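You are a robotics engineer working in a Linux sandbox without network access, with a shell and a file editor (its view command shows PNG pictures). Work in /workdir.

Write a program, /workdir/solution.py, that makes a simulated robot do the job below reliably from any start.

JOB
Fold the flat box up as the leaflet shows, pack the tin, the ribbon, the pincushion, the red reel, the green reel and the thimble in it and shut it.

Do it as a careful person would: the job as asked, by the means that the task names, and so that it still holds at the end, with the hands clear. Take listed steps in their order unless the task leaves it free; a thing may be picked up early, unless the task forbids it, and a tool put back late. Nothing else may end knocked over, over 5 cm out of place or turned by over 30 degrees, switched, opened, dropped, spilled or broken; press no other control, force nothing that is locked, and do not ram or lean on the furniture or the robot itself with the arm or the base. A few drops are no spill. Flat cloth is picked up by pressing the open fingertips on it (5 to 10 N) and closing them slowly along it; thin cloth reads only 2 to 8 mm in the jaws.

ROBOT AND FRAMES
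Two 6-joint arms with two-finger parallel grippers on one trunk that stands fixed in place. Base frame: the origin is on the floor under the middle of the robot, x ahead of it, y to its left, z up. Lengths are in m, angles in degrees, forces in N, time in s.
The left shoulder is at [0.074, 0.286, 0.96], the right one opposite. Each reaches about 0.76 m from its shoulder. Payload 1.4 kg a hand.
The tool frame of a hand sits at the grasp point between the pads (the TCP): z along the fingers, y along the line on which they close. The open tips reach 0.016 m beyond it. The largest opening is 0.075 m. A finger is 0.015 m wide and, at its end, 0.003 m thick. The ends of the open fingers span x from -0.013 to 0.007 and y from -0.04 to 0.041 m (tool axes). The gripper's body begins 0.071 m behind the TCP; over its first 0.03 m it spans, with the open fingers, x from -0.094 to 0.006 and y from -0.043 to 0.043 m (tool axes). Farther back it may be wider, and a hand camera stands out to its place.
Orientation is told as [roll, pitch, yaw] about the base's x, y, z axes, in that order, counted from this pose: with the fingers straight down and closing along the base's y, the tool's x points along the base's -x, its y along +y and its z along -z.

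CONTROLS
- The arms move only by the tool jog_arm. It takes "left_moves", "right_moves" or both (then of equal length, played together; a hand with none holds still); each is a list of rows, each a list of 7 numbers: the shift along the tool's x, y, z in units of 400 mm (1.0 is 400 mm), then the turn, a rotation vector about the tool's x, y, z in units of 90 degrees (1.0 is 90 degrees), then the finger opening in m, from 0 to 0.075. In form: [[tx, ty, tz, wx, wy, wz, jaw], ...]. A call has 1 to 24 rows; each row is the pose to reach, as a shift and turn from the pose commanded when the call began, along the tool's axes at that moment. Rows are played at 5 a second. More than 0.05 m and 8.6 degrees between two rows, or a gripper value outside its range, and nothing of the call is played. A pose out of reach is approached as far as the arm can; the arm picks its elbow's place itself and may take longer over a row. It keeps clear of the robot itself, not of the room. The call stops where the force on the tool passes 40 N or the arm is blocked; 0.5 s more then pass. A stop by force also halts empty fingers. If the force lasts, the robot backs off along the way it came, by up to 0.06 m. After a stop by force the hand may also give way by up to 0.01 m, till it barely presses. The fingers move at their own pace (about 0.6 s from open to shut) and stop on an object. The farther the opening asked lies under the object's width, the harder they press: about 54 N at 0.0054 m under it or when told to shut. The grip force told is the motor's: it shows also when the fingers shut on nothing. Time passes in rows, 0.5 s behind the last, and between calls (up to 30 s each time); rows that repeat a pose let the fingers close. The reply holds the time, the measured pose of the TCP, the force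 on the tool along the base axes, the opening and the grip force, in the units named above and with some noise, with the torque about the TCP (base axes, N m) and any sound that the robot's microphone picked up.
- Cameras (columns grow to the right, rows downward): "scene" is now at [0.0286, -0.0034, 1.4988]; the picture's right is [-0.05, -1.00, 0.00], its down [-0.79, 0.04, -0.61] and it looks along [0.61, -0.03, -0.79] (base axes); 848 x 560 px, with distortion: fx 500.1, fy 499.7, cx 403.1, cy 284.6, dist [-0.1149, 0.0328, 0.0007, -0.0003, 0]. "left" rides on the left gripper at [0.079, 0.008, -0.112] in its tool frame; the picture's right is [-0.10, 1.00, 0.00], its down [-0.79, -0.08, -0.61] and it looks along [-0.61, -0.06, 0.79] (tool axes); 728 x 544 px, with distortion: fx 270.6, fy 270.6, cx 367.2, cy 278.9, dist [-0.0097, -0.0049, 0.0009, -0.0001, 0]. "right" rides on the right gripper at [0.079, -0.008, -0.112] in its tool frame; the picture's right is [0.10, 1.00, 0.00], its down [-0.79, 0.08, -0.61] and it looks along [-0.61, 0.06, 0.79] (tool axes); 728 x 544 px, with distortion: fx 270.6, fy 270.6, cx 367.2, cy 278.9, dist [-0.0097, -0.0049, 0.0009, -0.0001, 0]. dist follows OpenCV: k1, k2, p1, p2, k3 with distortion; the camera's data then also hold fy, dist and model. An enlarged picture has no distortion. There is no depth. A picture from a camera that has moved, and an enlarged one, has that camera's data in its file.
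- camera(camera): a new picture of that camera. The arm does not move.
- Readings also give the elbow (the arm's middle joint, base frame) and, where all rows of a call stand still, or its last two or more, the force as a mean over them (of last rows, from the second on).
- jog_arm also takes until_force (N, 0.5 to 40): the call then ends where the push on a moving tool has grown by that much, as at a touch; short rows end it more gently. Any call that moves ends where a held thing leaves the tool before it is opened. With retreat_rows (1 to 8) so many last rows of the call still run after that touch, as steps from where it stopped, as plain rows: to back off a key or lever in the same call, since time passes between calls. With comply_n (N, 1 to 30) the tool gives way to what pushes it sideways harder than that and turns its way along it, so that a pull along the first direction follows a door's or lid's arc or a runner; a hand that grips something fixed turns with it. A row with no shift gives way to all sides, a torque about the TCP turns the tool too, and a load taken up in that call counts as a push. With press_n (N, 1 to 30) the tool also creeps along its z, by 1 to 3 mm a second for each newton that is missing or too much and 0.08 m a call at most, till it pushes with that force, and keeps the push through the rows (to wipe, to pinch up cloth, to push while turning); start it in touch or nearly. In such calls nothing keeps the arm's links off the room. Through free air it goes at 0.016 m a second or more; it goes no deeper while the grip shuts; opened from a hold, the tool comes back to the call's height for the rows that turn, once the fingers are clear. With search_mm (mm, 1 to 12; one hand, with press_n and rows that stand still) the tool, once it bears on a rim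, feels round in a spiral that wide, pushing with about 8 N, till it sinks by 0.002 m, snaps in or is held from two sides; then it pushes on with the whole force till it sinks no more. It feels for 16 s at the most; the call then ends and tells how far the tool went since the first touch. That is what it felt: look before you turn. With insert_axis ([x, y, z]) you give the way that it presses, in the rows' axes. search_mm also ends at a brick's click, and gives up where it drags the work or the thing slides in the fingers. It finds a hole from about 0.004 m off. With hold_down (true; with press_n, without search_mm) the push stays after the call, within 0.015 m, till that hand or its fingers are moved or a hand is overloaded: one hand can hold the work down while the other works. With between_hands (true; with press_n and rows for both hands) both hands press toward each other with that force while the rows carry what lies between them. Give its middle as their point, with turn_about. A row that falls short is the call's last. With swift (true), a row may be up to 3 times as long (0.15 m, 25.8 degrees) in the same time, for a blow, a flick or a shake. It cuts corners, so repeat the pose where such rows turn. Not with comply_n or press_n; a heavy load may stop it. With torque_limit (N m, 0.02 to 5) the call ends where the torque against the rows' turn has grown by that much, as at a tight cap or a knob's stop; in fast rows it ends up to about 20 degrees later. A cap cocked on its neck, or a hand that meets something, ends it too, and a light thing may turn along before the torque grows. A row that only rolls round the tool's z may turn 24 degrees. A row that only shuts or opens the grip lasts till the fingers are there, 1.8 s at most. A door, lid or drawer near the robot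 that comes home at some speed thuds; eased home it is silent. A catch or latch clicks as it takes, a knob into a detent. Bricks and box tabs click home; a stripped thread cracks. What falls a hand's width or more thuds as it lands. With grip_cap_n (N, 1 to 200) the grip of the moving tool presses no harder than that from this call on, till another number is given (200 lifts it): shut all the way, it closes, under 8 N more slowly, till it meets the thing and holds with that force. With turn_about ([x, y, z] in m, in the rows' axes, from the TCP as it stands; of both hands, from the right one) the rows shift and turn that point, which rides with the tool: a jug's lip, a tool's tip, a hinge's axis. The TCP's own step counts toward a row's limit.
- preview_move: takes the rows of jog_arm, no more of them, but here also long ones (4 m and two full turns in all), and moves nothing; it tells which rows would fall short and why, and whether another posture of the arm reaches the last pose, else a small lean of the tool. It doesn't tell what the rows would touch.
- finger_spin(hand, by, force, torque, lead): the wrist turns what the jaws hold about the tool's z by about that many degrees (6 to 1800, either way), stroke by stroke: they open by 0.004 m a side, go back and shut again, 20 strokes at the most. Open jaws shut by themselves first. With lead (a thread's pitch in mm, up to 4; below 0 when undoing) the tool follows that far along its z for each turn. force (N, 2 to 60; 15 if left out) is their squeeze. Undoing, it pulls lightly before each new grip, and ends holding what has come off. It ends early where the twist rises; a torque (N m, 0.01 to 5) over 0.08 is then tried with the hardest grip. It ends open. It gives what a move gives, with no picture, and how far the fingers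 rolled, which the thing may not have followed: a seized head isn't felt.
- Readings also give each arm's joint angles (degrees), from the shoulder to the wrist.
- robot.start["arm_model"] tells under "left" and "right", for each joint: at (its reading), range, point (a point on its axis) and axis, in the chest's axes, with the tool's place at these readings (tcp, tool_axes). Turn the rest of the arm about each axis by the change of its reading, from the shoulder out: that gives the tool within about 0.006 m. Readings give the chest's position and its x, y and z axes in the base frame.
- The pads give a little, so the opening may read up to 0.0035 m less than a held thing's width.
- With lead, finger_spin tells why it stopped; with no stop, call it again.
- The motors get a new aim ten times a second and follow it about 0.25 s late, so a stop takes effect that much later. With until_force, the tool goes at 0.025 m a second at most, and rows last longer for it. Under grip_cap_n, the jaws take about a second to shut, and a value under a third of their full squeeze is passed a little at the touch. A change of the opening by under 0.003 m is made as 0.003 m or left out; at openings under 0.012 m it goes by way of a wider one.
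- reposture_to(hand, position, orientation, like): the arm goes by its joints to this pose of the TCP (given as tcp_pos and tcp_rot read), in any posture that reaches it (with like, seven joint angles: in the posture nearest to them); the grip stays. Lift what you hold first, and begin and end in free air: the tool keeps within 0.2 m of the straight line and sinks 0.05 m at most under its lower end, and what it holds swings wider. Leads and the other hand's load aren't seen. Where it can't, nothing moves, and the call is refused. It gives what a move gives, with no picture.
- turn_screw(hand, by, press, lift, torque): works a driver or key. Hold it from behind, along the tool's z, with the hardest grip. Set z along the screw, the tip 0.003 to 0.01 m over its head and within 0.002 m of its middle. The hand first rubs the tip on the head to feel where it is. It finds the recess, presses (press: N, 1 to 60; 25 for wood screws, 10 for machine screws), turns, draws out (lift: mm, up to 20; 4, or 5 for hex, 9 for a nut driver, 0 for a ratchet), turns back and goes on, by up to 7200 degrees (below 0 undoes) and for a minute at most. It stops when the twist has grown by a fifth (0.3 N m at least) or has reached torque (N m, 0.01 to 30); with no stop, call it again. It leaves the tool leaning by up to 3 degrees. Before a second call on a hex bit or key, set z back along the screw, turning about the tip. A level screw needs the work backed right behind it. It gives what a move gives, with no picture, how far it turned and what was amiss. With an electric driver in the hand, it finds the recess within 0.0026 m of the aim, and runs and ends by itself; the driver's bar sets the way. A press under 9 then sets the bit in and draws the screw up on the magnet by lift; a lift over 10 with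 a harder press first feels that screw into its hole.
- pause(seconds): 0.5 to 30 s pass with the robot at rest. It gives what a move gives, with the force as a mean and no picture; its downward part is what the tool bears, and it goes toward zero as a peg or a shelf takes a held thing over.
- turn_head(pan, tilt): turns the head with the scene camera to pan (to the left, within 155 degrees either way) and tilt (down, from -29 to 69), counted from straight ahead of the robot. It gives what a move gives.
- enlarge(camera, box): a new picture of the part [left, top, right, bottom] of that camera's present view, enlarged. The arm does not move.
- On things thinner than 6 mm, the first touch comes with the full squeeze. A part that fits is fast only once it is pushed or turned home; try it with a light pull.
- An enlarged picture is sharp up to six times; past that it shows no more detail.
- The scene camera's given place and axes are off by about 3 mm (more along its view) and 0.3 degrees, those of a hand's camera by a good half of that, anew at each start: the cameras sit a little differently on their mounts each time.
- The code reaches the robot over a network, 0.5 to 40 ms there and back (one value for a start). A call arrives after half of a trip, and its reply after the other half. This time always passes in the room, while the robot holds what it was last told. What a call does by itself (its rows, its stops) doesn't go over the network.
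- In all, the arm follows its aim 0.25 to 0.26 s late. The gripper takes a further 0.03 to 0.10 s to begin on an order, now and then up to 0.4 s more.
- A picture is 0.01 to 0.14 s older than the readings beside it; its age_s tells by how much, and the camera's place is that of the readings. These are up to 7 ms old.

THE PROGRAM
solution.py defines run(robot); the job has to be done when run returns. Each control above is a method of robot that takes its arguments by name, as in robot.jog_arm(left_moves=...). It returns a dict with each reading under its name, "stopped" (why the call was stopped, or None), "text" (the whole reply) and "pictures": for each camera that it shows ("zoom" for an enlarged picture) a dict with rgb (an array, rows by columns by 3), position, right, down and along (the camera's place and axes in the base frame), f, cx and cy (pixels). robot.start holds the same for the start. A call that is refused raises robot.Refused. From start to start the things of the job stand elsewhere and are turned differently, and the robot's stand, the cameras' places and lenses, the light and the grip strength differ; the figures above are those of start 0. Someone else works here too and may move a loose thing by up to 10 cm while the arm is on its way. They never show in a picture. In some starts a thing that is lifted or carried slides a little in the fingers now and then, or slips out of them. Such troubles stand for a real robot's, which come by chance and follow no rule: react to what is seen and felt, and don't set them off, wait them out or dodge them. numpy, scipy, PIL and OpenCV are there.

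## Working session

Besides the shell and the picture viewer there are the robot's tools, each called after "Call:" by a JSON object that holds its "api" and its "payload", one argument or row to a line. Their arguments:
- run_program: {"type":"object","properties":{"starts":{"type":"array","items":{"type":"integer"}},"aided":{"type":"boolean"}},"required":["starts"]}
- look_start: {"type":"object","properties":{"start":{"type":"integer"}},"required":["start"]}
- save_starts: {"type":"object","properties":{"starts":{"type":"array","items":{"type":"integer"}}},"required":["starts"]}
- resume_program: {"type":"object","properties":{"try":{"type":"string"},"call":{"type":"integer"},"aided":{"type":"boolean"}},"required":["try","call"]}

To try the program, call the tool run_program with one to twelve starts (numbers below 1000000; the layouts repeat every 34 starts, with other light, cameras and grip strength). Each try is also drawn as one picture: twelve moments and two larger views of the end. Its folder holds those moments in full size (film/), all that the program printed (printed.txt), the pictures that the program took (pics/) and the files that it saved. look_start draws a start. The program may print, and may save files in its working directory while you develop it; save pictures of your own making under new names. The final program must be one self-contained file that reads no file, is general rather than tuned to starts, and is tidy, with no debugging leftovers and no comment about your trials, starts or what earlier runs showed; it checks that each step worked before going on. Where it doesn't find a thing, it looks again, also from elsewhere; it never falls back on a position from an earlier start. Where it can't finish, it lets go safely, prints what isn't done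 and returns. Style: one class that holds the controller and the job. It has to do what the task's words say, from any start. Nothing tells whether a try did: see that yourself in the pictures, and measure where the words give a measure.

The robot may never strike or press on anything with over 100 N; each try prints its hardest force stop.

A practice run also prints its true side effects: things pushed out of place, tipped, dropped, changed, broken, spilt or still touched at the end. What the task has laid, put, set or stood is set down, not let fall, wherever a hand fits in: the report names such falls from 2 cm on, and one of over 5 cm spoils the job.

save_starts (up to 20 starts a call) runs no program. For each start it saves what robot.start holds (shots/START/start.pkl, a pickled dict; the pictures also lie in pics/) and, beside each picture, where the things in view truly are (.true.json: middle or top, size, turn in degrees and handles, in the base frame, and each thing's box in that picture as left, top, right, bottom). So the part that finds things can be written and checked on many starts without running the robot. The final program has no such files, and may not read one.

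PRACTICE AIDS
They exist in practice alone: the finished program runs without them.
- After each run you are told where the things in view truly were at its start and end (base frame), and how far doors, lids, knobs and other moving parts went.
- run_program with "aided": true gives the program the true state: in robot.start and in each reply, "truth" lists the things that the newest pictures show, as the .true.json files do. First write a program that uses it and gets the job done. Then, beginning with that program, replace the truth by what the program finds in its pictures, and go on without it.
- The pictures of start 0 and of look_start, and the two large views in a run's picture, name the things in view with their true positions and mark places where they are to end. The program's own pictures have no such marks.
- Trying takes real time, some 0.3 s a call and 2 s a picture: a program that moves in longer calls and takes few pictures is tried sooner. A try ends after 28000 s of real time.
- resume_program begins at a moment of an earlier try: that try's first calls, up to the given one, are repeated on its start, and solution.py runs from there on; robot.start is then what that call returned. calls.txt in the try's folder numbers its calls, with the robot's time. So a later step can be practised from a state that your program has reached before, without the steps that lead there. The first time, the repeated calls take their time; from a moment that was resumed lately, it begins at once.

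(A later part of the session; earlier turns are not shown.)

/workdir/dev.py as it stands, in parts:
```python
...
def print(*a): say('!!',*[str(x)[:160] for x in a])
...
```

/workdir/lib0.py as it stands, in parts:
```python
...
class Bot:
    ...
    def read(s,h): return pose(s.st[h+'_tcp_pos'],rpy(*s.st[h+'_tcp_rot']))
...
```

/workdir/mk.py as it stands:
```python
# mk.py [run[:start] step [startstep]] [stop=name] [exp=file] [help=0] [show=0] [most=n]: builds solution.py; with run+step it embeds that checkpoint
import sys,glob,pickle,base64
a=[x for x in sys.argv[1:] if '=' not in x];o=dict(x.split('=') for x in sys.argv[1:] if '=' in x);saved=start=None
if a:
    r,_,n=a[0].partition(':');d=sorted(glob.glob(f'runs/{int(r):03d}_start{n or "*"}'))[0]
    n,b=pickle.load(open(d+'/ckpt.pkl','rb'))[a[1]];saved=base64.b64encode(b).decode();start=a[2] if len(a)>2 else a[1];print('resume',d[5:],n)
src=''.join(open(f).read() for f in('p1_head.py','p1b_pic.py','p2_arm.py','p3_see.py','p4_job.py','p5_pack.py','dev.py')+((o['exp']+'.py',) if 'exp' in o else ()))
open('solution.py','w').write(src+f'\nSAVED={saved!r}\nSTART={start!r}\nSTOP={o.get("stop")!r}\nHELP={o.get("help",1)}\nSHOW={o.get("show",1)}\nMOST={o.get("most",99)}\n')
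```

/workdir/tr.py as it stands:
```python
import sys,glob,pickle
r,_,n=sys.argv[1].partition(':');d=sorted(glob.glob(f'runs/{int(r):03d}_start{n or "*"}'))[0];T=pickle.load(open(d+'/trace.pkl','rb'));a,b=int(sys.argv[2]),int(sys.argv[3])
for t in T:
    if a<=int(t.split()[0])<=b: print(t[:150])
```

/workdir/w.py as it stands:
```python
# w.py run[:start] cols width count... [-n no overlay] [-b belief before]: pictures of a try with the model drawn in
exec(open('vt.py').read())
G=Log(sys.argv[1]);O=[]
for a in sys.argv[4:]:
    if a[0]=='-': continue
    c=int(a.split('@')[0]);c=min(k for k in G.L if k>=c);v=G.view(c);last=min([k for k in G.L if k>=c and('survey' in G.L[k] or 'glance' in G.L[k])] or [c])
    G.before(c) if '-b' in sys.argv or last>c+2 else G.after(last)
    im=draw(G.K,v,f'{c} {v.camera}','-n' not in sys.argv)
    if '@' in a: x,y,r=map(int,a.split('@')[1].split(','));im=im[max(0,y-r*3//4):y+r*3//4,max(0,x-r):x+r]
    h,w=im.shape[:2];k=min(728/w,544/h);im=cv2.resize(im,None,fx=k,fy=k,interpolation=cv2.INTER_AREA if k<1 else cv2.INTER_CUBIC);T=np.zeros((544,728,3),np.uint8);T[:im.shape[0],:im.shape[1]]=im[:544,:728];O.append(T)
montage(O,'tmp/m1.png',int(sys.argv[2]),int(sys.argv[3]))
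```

```bash
cd /workdir && cut -c1-150 runs/071_start76/dev.txt; python3 tr.py 71 1382 1400 | sed 's/ q\[[^]]*\]//g' | cut -c1-130; python3 mk.py 70:73 front help=0 most=3 stop=fw
```

```text
# shut 1353 t1337
 > shutting the lid 0 1353
  1358 g r [ 1.4 -0.2  0. ] off(-1,-0,1 y-0.3)
   1385 half r(8,-68,131.4) e(-2,-2,-5) w0.0 f(2,-0,1) lid=55 bac=90 ns=89 box(-1,-3,1 y-0 t0)
   1394 bent r(7,-52,79.5) e(-3,1,-0) w0.0 f(-0,-4,3) fla=107 lid=75 bac=86 box(-1,-2,1 y-0 t0)
   1397 in r(10,-54,58.3) e(0,3,4) w0.0 f(-0,-2,2) fla=107 lid=82 bac=87 box(-0,-2,1 y1 t0)
   1402 let go r(14,-107,105.0) e(4,-2,-0) w0.0 f(-1,2,-3) fla=93 lid=83 bac=87 ns=89 box(-0,-2,1 y1 t0)
   1411 pressed r(5,-54,51.5) e(-5,-6,-3) w0.0 f(-1,-1,11) fla=85 lid=95 bac=88 box(-0,-1,1 y1 t0)
  1426 S (388,94,0.5) off(-0,1,1 y0.5) bac=88/88 lid=93/95 fla=78/85 c [0, 0, 0]
# end 1426 t1409
   1436 late r(-95,-495,158.0) e(-3,-1,-2) w75.0 f(-1,1,1) box(-0,1,1 y1 t0)
1382 j r(7,-70,130.4) e(-3,-4,-6) w0.0 f(3,1,1)
1384 j r(8,-68,131.4) e(-2,-2,-5) w0.0 f(2,-0,1)
1387 j r(7,-62,127.9) e(-3,-1,1) w0.0 f(1,-0,2)
1389 j l(-14,43,60.0) e(-2,-2,-4) w75.0 f(1,2,-2) r(6,-58,103.3) e(-4,-3,-3) w0.0 f(-0,-2,3)
1391 j l(-15,42,55.8) e(-3,-2,-6) w75.0 f(1,4,-1) r(6,-50,89.6) e(-4,-1,-2) w0.0 f(-2,-6,2)
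1393 j l(-15,41,52.6) e(-3,-3,-4) w75.0 f(-3,4,3) r(7,-52,79.5) e(-3,1,-0) w0.0 f(-0,-4,3)
1396 j l(-15,40,43.9) e(-3,-3,-1) w75.0 f(-2,3,5) r(10,-54,58.3) e(0,3,4) w0.0 f(-0,-2,2)
1399 j l(-15,42,42.0) e(-3,-1,-1) w75.0 f(-0,1,8) r(2,-78,64.6) e(2,0,-1) w0.0 f(4,3,-3)
resume 070_start73 546
```

Call:
{"api": "resume_program", "payload": {
  "try": "070_start73",
  "call": 546,
  "aided": true
}}

```text
start 73: the program ran to its end; ended at 641 s after 96 calls; force stops 0; side effects: none; picture: runs/072_start73/film.png
truly, at the start (base frame, m): flat box middle [0.407, 0.174, 0.741], turned -27.0 degrees; tin middle [0.518, -0.027, 0.75], turned 178.0 degrees; flat box inside top [0.408, 0.176, 0.743], turned -27.0 degrees; ribbon middle [0.457, -0.161, 0.75], turned -120.0 degrees; pincushion middle [0.581, -0.177, 0.754], turned -148.0 degrees; red reel middle [0.406, -0.065, 0.755], turned -112.0 degrees; green reel middle [0.248, -0.098, 0.755], turned 84.0 degrees; thimble middle [0.252, -0.012, 0.751], turned 19.0 degrees; flat box left front ear middle [0.264, 0.144, 0.741], turned to -0.0 degrees (shut 90.0, open 0.0); flat box left side middle [0.307, 0.226, 0.741], turned to -0.0 degrees (shut 90.0, open 0.0); flat box front wall middle [0.364, 0.091, 0.741], turned to -0.0 degrees (shut 90.0, open 0.0); flat box wall top middle [0.35, 0.065, 0.741], turned to -0.0 degrees (shut 90.0, open 0.0); flat box inner wall middle [0.337, 0.039, 0.741], turned to -0.0 degrees (shut 90.0, open 0.0); flat box left back ear middle [0.349, 0.308, 0.741], turned to 0.0 degrees (shut 90.0, open 0.0); flat box back wall middle [0.45, 0.257, 0.741], turned to -0.0 degrees (shut 90.0, open 0.0); flat box right front ear middle [0.465, 0.04, 0.741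], turned to -0.0 degrees (shut 90.0, open 0.0)
truly, at the end (base frame, m): flat box middle [0.398, 0.24, 0.742], turned -2.0 degrees; tin middle [0.572, -0.085, 0.75], turned 178.0 degrees; flat box inside top [0.398, 0.241, 0.743], turned -2.0 degrees; ribbon middle [0.457, -0.161, 0.75], turned -120.0 degrees; pincushion middle [0.581, -0.177, 0.754], turned -148.0 degrees; red reel middle [0.406, -0.065, 0.755], turned -112.0 degrees; green reel middle [0.248, -0.098, 0.755], turned 84.0 degrees; thimble middle [0.312, -0.066, 0.751], turned -4.0 degrees; flat box wall top middle [0.395, 0.176, 0.795], turned to 87.4 degrees (shut 90.0, open 0.0); flat box lid flap middle [0.409, 0.504, 0.742], turned to 0.0 degrees (shut 90.0, open 0.0); flat box front wall middle [0.395, 0.173, 0.768], turned to 89.5 degrees (shut 90.0, open 0.0); flat box inner wall middle [0.395, 0.18, 0.769], turned to 91.8 degrees (shut 90.0, open 0.0); flat box lid middle [0.406, 0.421, 0.741], turned to -0.0 degrees (shut 90.0, open 0.0); flat box left lid wing middle [0.304, 0.428, 0.742], turned to 1.4 degrees (shut 90.0, open 0.0); flat box left front ear middle [0.338, 0.179, 0.768], turned to 89.6 degrees (shut 90.0, open 0.0); flat box right lid wing middle [0.508, 0.42, 0.742], turned to 0.1 degrees (shut 90.0, open 0.0)
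truly, parts that move: flat box left front ear turns from 90 (shut) to 0 (open) degrees: -0 at the start, -47.3 to 155.6 on the way, 89.6 at the end; flat box left side turns from 90 (shut) to 0 (open) degrees: -0 at the start, -0 to 151.5 on the way, 89.1 at the end; flat box front wall turns from 90 (shut) to 0 (open) degrees: -0 at the start, -4.5 to 90.5 on the way, 89.5 at the end; flat box wall top turns from 90 (shut) to 0 (open) degrees: -0 at the start, -0.1 to 98.1 on the way, 87.4 at the end; flat box inner wall turns from 90 (shut) to 0 (open) degrees: -0 at the start, -0 to 108.3 on the way, 91.8 at the end; flat box left back ear turns from 90 (shut) to 0 (open) degrees: 0 at the start, -47.2 to 159.2 on the way, 91 at the end; flat box back wall turns from 90 (shut) to 0 (open) degrees: -0 at the start, -0.9 to 12.8 on the way, -0 at the end; flat box right front ear turns from 90 (shut) to 0 (open) degrees: -0 at the start, -19.5 to 147.7 on the way, 89.6 at the end
fw done | 0 troubles, 642 calls 92 s
```

```bash
cd /workdir && cut -c1-150 runs/072_start73/dev.txt; python3 tr.py 72 600 616 | cut -c1-100; python3 mk.py 70:83 nw help=0 most=4 stop=pack
```

```text
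# front 546 t556
 > folding the front wall 0 546
  551 g l [ 0.  -0.4 -0.1] off(-0,0,2 y0.1)
   574 up r(-44,-83,85.3) e(1,9,8) w44.8 f(-5,-6,1) fro=90 top=6 inn=5 box(3,0,3 y3 t1)
   579 over r(-43,-55,44.4) e(2,-3,-3) w64.4 f(-2,-4,5) fro=90 top=70 inn=18 box(3,0,1 y3 t0)
   596 down r(-41,-59,18.8) e(4,3,-0) w48.8 f(1,2,-2) fro=88 top=96 inn=37 ffe=90 box(11,-12,14 y0 t7)
   601 squeezed r(-47,-67,15.2) e(-2,-5,-4) w8.4 f(-2,-6,-1) ffe=90 box(7,-3,6 y0 t3)
   606 drawn r(-54,-69,5.7) e(-9,-7,-9) w9.2 f(1,1,22) ffe=90 box(5,-2,4 y0 t1)
  617 S (399,240,-2.2) off(-1,0,2 y0.2) fro=90/nan c [0]
  622 g l [-0.5  0.6 -0. ] off(-2,1,2 y0.4)
   heard click, click 632
   633 pressed l(-0,-61,58.6) e(-0,-1,2) w0.0 f(1,1,21) top=87 inn=92 box(-2,1,1 y0 t0)
  642 S (400,238,-2.3) off(-2,2,2 y0.3) c [0, 0, 0]
# fw 642 t641
600 j r(-47,-67,15.2) e(-2,-5,-4) w8.4 f(-2,-6,-1) q[ 64 73 37 57 115 63]
603 j r(-46,-67,15.4) e(-1,-5,-4) w9.2 f(-2,-2,-0) q[ 64 73 37 57 115 63]
605 j r(-54,-69,5.7) e(-9,-7,-9) w9.2 f(1,1,22) q[ 64 73 38 57 113 63]
608 j r(-49,-66,13.1) e(5,3,7) w9.2 f(2,0,-0) q[ 64 72 39 56 114 63]
610 j r(-50,-67,13.1) e(4,3,7) w75.2 f(2,6,0) q[ 64 72 39 56 113 63]
612 j r(-52,-71,46.5) e(2,-1,-4) w75.2 f(-1,-0,-2) q[ 64 72 32 65 113 63]
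614 j r(-71,-643,164.1) e(0,2,4) w75.2 f(3,-0,0) q[-23 -8 126 46 85 -23]
616 j r(-71,-643,163.9) e(0,2,4) w75.2 f(2,-1,0) q[-23 -8 126 46 85 -23]
resume 070_start83 786
```

```bash
cd /workdir && python3 - <<'E'
import pickle,glob
for d in ['runs/072_start73']+sorted(glob.glob('runs/070*'))+sorted(glob.glob('runs/069*')):
    L=pickle.load(open(d+'/log.pkl','rb'));T=open(d+'/dev.txt').read().split('\n')
    c=[int(l.split()[0]) for l in T if 'squeezed' in l or 'drawn' in l]
    o=[]
    for e in L:
        if c and any(0<=e['count']-k<=22 for k in c):
            t={x['name']:x for x in e['truth'] or []}
            if 'flat box wall top' in t: o.append('%d:%s%s'%(e['count'],t['flat box wall top']['now'],'*'*(e['count'] in c)))
    print(d[5:],*o)
E
```

```text
072_start73 601:71.9* 606:73.1* 622:75.4
070_start70 649:72.4* 662:76.8
070_start73 601:69.6*
070_start74 545:74.1* 558:77.9
070_start75 736:71.6* 749:69.7 809:73.2* 822:74.7
070_start76 560:72.8* 573:77.2
070_start83 611:72.4* 626:76.7
069_start69 635:72.7* 650:77.3
069_start72 609:72.1* 622:69.8 688:74.7* 701:75.1
069_start73 623:75.5* 636:77.7
069_start83 679:13.2* 690:40.8 691:40.8 692:40.8 697:40.8 851:89.3* 862:89.3 863:89.3 864:89.3
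```

Call:
{"api": "resume_program", "payload": {
  "try": "070_start83",
  "call": 786,
  "aided": true
}}

```text
start 83: the program ran to its end; ended at 1134 s after 377 calls; force stops 0; side effects: none; picture: runs/073_start83/film.png
truly, at the start (base frame, m): flat box middle [0.41, 0.162, 0.741], turned 17.0 degrees; tin middle [0.518, -0.154, 0.75], turned -128.0 degrees; flat box inside top [0.409, 0.163, 0.743], turned 17.0 degrees; ribbon middle [0.695, -0.011, 0.75], turned 114.0 degrees; pincushion middle [0.496, -0.076, 0.754], turned 88.0 degrees; red reel middle [0.392, -0.116, 0.755], turned -73.0 degrees; green reel middle [0.59, 0.017, 0.755], turned -95.0 degrees; thimble middle [0.413, -0.196, 0.751], turned 78.0 degrees; flat box left side middle [0.301, 0.129, 0.741], turned to -0.0 degrees (shut 90.0, open 0.0); flat box left front ear middle [0.328, 0.04, 0.741], turned to -0.0 degrees (shut 90.0, open 0.0); flat box left back ear middle [0.275, 0.218, 0.741], turned to 0.0 degrees (shut 90.0, open 0.0); flat box front wall middle [0.437, 0.072, 0.741], turned to -0.0 degrees (shut 90.0, open 0.0); flat box wall top middle [0.445, 0.044, 0.741], turned to -0.0 degrees (shut 90.0, open 0.0); flat box inner wall middle [0.454, 0.015, 0.741], turned to -0.0 degrees (shut 90.0, open 0.0); flat box back wall middle [0.383, 0.251, 0.741], turned to -0.0 degrees (shut 90.0, open 0.0); flat box left lid wing middle [0.259, 0.309, 0.741], turned to 0.0 degrees (shut 90.0, open 0.0)
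truly, at the end (base frame, m): flat box middle [0.397, 0.101, 0.741], turned 1.0 degrees; tin middle [0.518, -0.154, 0.75], turned -128.0 degrees; flat box inside top [0.397, 0.103, 0.743], turned 1.0 degrees; ribbon middle [0.695, -0.011, 0.75], turned 114.0 degrees; pincushion middle [0.496, -0.076, 0.754], turned 88.0 degrees; red reel middle [0.392, -0.116, 0.755], turned -73.0 degrees; green reel middle [0.596, -0.051, 0.755], turned -103.0 degrees; thimble middle [0.413, -0.196, 0.751], turned 78.0 degrees; flat box lid flap middle [0.395, 0.242, 0.887], turned to 60.7 degrees (shut 90.0, open 0.0); flat box lid middle [0.395, 0.238, 0.813], turned to 58.7 degrees (shut 90.0, open 0.0); flat box wall top middle [0.399, 0.038, 0.795], turned to 85.5 degrees (shut 90.0, open 0.0); flat box left lid wing middle [0.317, 0.219, 0.821], turned to 102.5 degrees (shut 90.0, open 0.0); flat box front wall middle [0.399, 0.034, 0.768], turned to 89.5 degrees (shut 90.0, open 0.0); flat box inner wall middle [0.398, 0.042, 0.769], turned to 93.7 degrees (shut 90.0, open 0.0); flat box left front ear middle [0.341, 0.037, 0.768], turned to 89.6 degrees (shut 90.0, open 0.0); flat box right lid wing middle [0.474, 0.222, 0.822], turned to 100.0 degrees (shut 90.0, open 0.0)
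truly, parts that move: flat box left side turns from 90 (shut) to 0 (open) degrees: -0 at the start, -0 to 149.5 on the way, 89.1 at the end; flat box left front ear turns from 90 (shut) to 0 (open) degrees: -0 at the start, -31.1 to 154.9 on the way, 89.6 at the end; flat box left back ear turns from 90 (shut) to 0 (open) degrees: 0 at the start, -39.8 to 158.1 on the way, 90.9 at the end; flat box front wall turns from 90 (shut) to 0 (open) degrees: -0 at the start, -4.1 to 90.5 on the way, 89.5 at the end; flat box wall top turns from 90 (shut) to 0 (open) degrees: -0 at the start, -0.9 to 97.6 on the way, 85.5 at the end; flat box inner wall turns from 90 (shut) to 0 (open) degrees: -0 at the start, -1.1 to 107.9 on the way, 93.7 at the end; flat box back wall turns from 90 (shut) to 0 (open) degrees: -0 at the start, -1.3 to 35.5 on the way, 34.4 at the end; flat box left lid wing turns from 90 (shut) to 0 (open) degrees: 0 at the start, 0 to 172 on the way, 102.5 at the end
pack done nw2 fla2 ?nw ?lid,nw | 0 troubles, 1163 calls 334 s
```

```bash
cd /workdir && cut -c1-150 runs/073_start83/dev.txt | grep -v " g [lr] "; n=$(grep -m1 " slid r" runs/073_start83/dev.txt | awk '{print $1}'); python3 tr.py 73 $((n-8)) $((n+8)) | cut -c1-100;  m=$(grep -m1 " upright l" runs/073_start83/dev.txt | awk '{print $1}'); python3 tr.py 73 $((m-1)) $((m+12)) | cut -c1-100; python3 w.py 73 2 600 $n $((n+4)) -n
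```

```text
# nw 786 t760
 > folding the near wing 0 786
   813 tipped r(-35,-65,92.2) e(2,-2,0) w8.5 f(2,3,-1) nw=46 box(-30,-1,64 y-0 t46)
  832 S (388,100,0.5) off(-3,0,2 y0.5) nw=24/23 c [0, 0, 0]
 > folding the near wing 1 832
 > placing the box 0 832
  854 S (399,100,0.7) off(-3,2,2 y0.3) c [0, 0, 0]
   881 upright l(-62,200,35.7) e(-3,-0,5) w44.5 f(-7,-1,2) nw=90 box(-1,1,2 y1 t0)
   895 over l(-17,203,21.5) e(21,3,3) w30.1 f(-1,0,1) nw=88 box(-1,1,2 y1 t0)
  910 S (399,102,1.1) off(-3,0,2 y-0.1) nw=69/68 c [0, 0, 0]
 > folding the near wing 2 910
   939 upright l(-37,200,39.1) e(22,0,8) w44.2 f(-5,-1,3) nw=135 box(-2,0,2 y0 t0)
   953 over l(-30,201,15.9) e(6,1,4) w31.3 f(-4,1,8) nw=172 box(-2,0,2 y0 t0)
  968 S (399,102,1.1) off(-3,1,2 y-0.1) nw=104/103 c [0, 0, 0]
# flap 968 t932
 > folding the flap 0 968
   1001 lift l(-7,213,37.3) e(1,-25,8) w49.6 f(5,1,-2) fla=6 box(-3,0,2 y0 t0)
  1014 S (399,103,1.0) off(-3,0,2 y-0.0) fla=7/6 c [0, 0, 0]
 > folding the flap 1 1014
   1049 lift l(14,232,39.2) e(2,-6,10) w49.9 f(4,5,1) fla=69 box(-2,-1,2 y0 t0)
  1062 S (398,103,0.9) off(-1,0,2 y0.1) fla=33/33 c [0, 0, 0]
 > folding the flap 2 1062
   1093 upright l(9,221,28.8) e(1,1,-2) w44.5 f(4,5,-4) fla=88 box(-2,0,2 y0 t0)
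   1101 over l(9,216,25.7) e(1,2,-3) w30.7 f(-1,5,-0) fla=119 box(-3,0,2 y0 t0)
  1114 S (399,103,0.9) off(-3,0,2 y0.1) fla=67/67 nw=115/103?? c [0, 0, 0]
# back 1114 t1069
 > folding the back wall 0 1114
   1142 slid r(-15,-64,16.8) e(-5,-1,-5) w8.5 f(1,0,15) lid=64 top=87 box(-1,1,3 y0 t2)
   1146 back r(-16,-74,16.7) e(-6,-11,-5) w8.9 f(-1,-1,15) lid=103 bac=34 nbe=145 top=87 box(-3,-11,1 y0 t0)
  1163 S (400,102,0.9) off(-3,-1,1 y0.1) top=81/86 bac=51/nan lid=0/59?? fla=67/61 fw=105/100 nw=116/102?? c [15, 0, 0]
# pack 1163 t1134
1135 j r(-11,-70,22.2) e(-1,-2,-0) w8.5 f(3,4,0) q[44 41 98 18 89 49]
1137 j l(-44,217,52.4) e(1,5,2) w0.0 f(2,4,-2) q[-25 43 103 56 48 -30]
1139 j r(-14,-63,16.9) e(-4,0,-5) w8.5 f(0,0,12) q[48 48 83 34 97 50]
1141 j l(43,118,99.6) e(3,3,10) w0.0 f(-6,1,1) q[-8 44 88 53 43 -6]
1144 j l(-17,65,71.8) e(3,-6,26) w0.0 f(-4,9,8) q[ -2 37 112 31 38  3]
1145 p 
1148 j l(3,292,118.5) e(3,2,9) w0.0 f(-6,-5,0) q[-32 52 70 85 50 -38]
1150 j r(-10,-66,23.0) e(0,-3,1) w8.5 f(-1,-2,-1) q[47 47 83 34 98 50]
880 j l(-62,200,35.7) e(-3,-0,5) w44.5 f(-7,-1,2) q[ -9 18 133 31 65 -96]
883 j l(-57,200,33.4) e(0,-0,6) w35.1 f(-8,-0,4) q[ -8 21 129 34 65 -96]
885 j l(-52,200,29.8) e(1,0,5) w30.4 f(-7,-1,3) q[ -8 22 128 33 65 -96]
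887 j l(-48,200,25.5) e(-1,0,3) w30.4 f(-8,-1,2) q[ -8 24 127 33 65 -96]
889 j l(-41,201,20.1) e(-3,1,2) w30.3 f(-7,-0,4) q[ -8 26 125 33 66 -96]
891 j l(-12,204,21.3) e(27,4,3) w30.1 f(-4,-1,1) q[ -8 26 124 28 66 -96]
893 j l(-17,204,21.4) e(21,4,3) w30.1 f(-2,-0,0) q[ -8 26 124 29 66 -96]
```

View /workdir/tmp/m1.png

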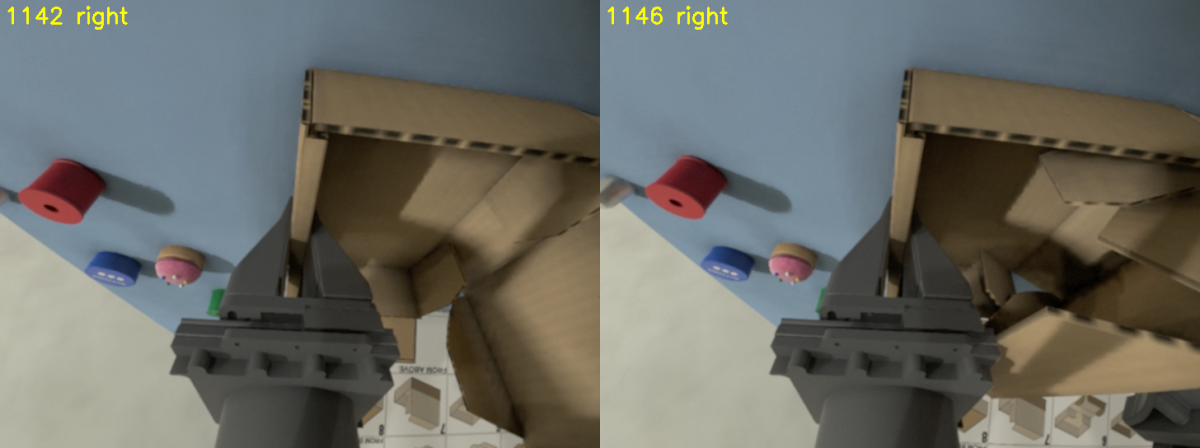

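```bash
cd /workdir && wc -l p1_head.py p1b_pic.py p2_arm.py p3_see.py p4_job.py p5_pack.py dev.py
```

```text
  201 p1_head.py
  144 p1b_pic.py
  293 p2_arm.py
  259 p3_see.py
  537 p4_job.py
  231 p5_pack.py
   96 dev.py
 1761 total
```

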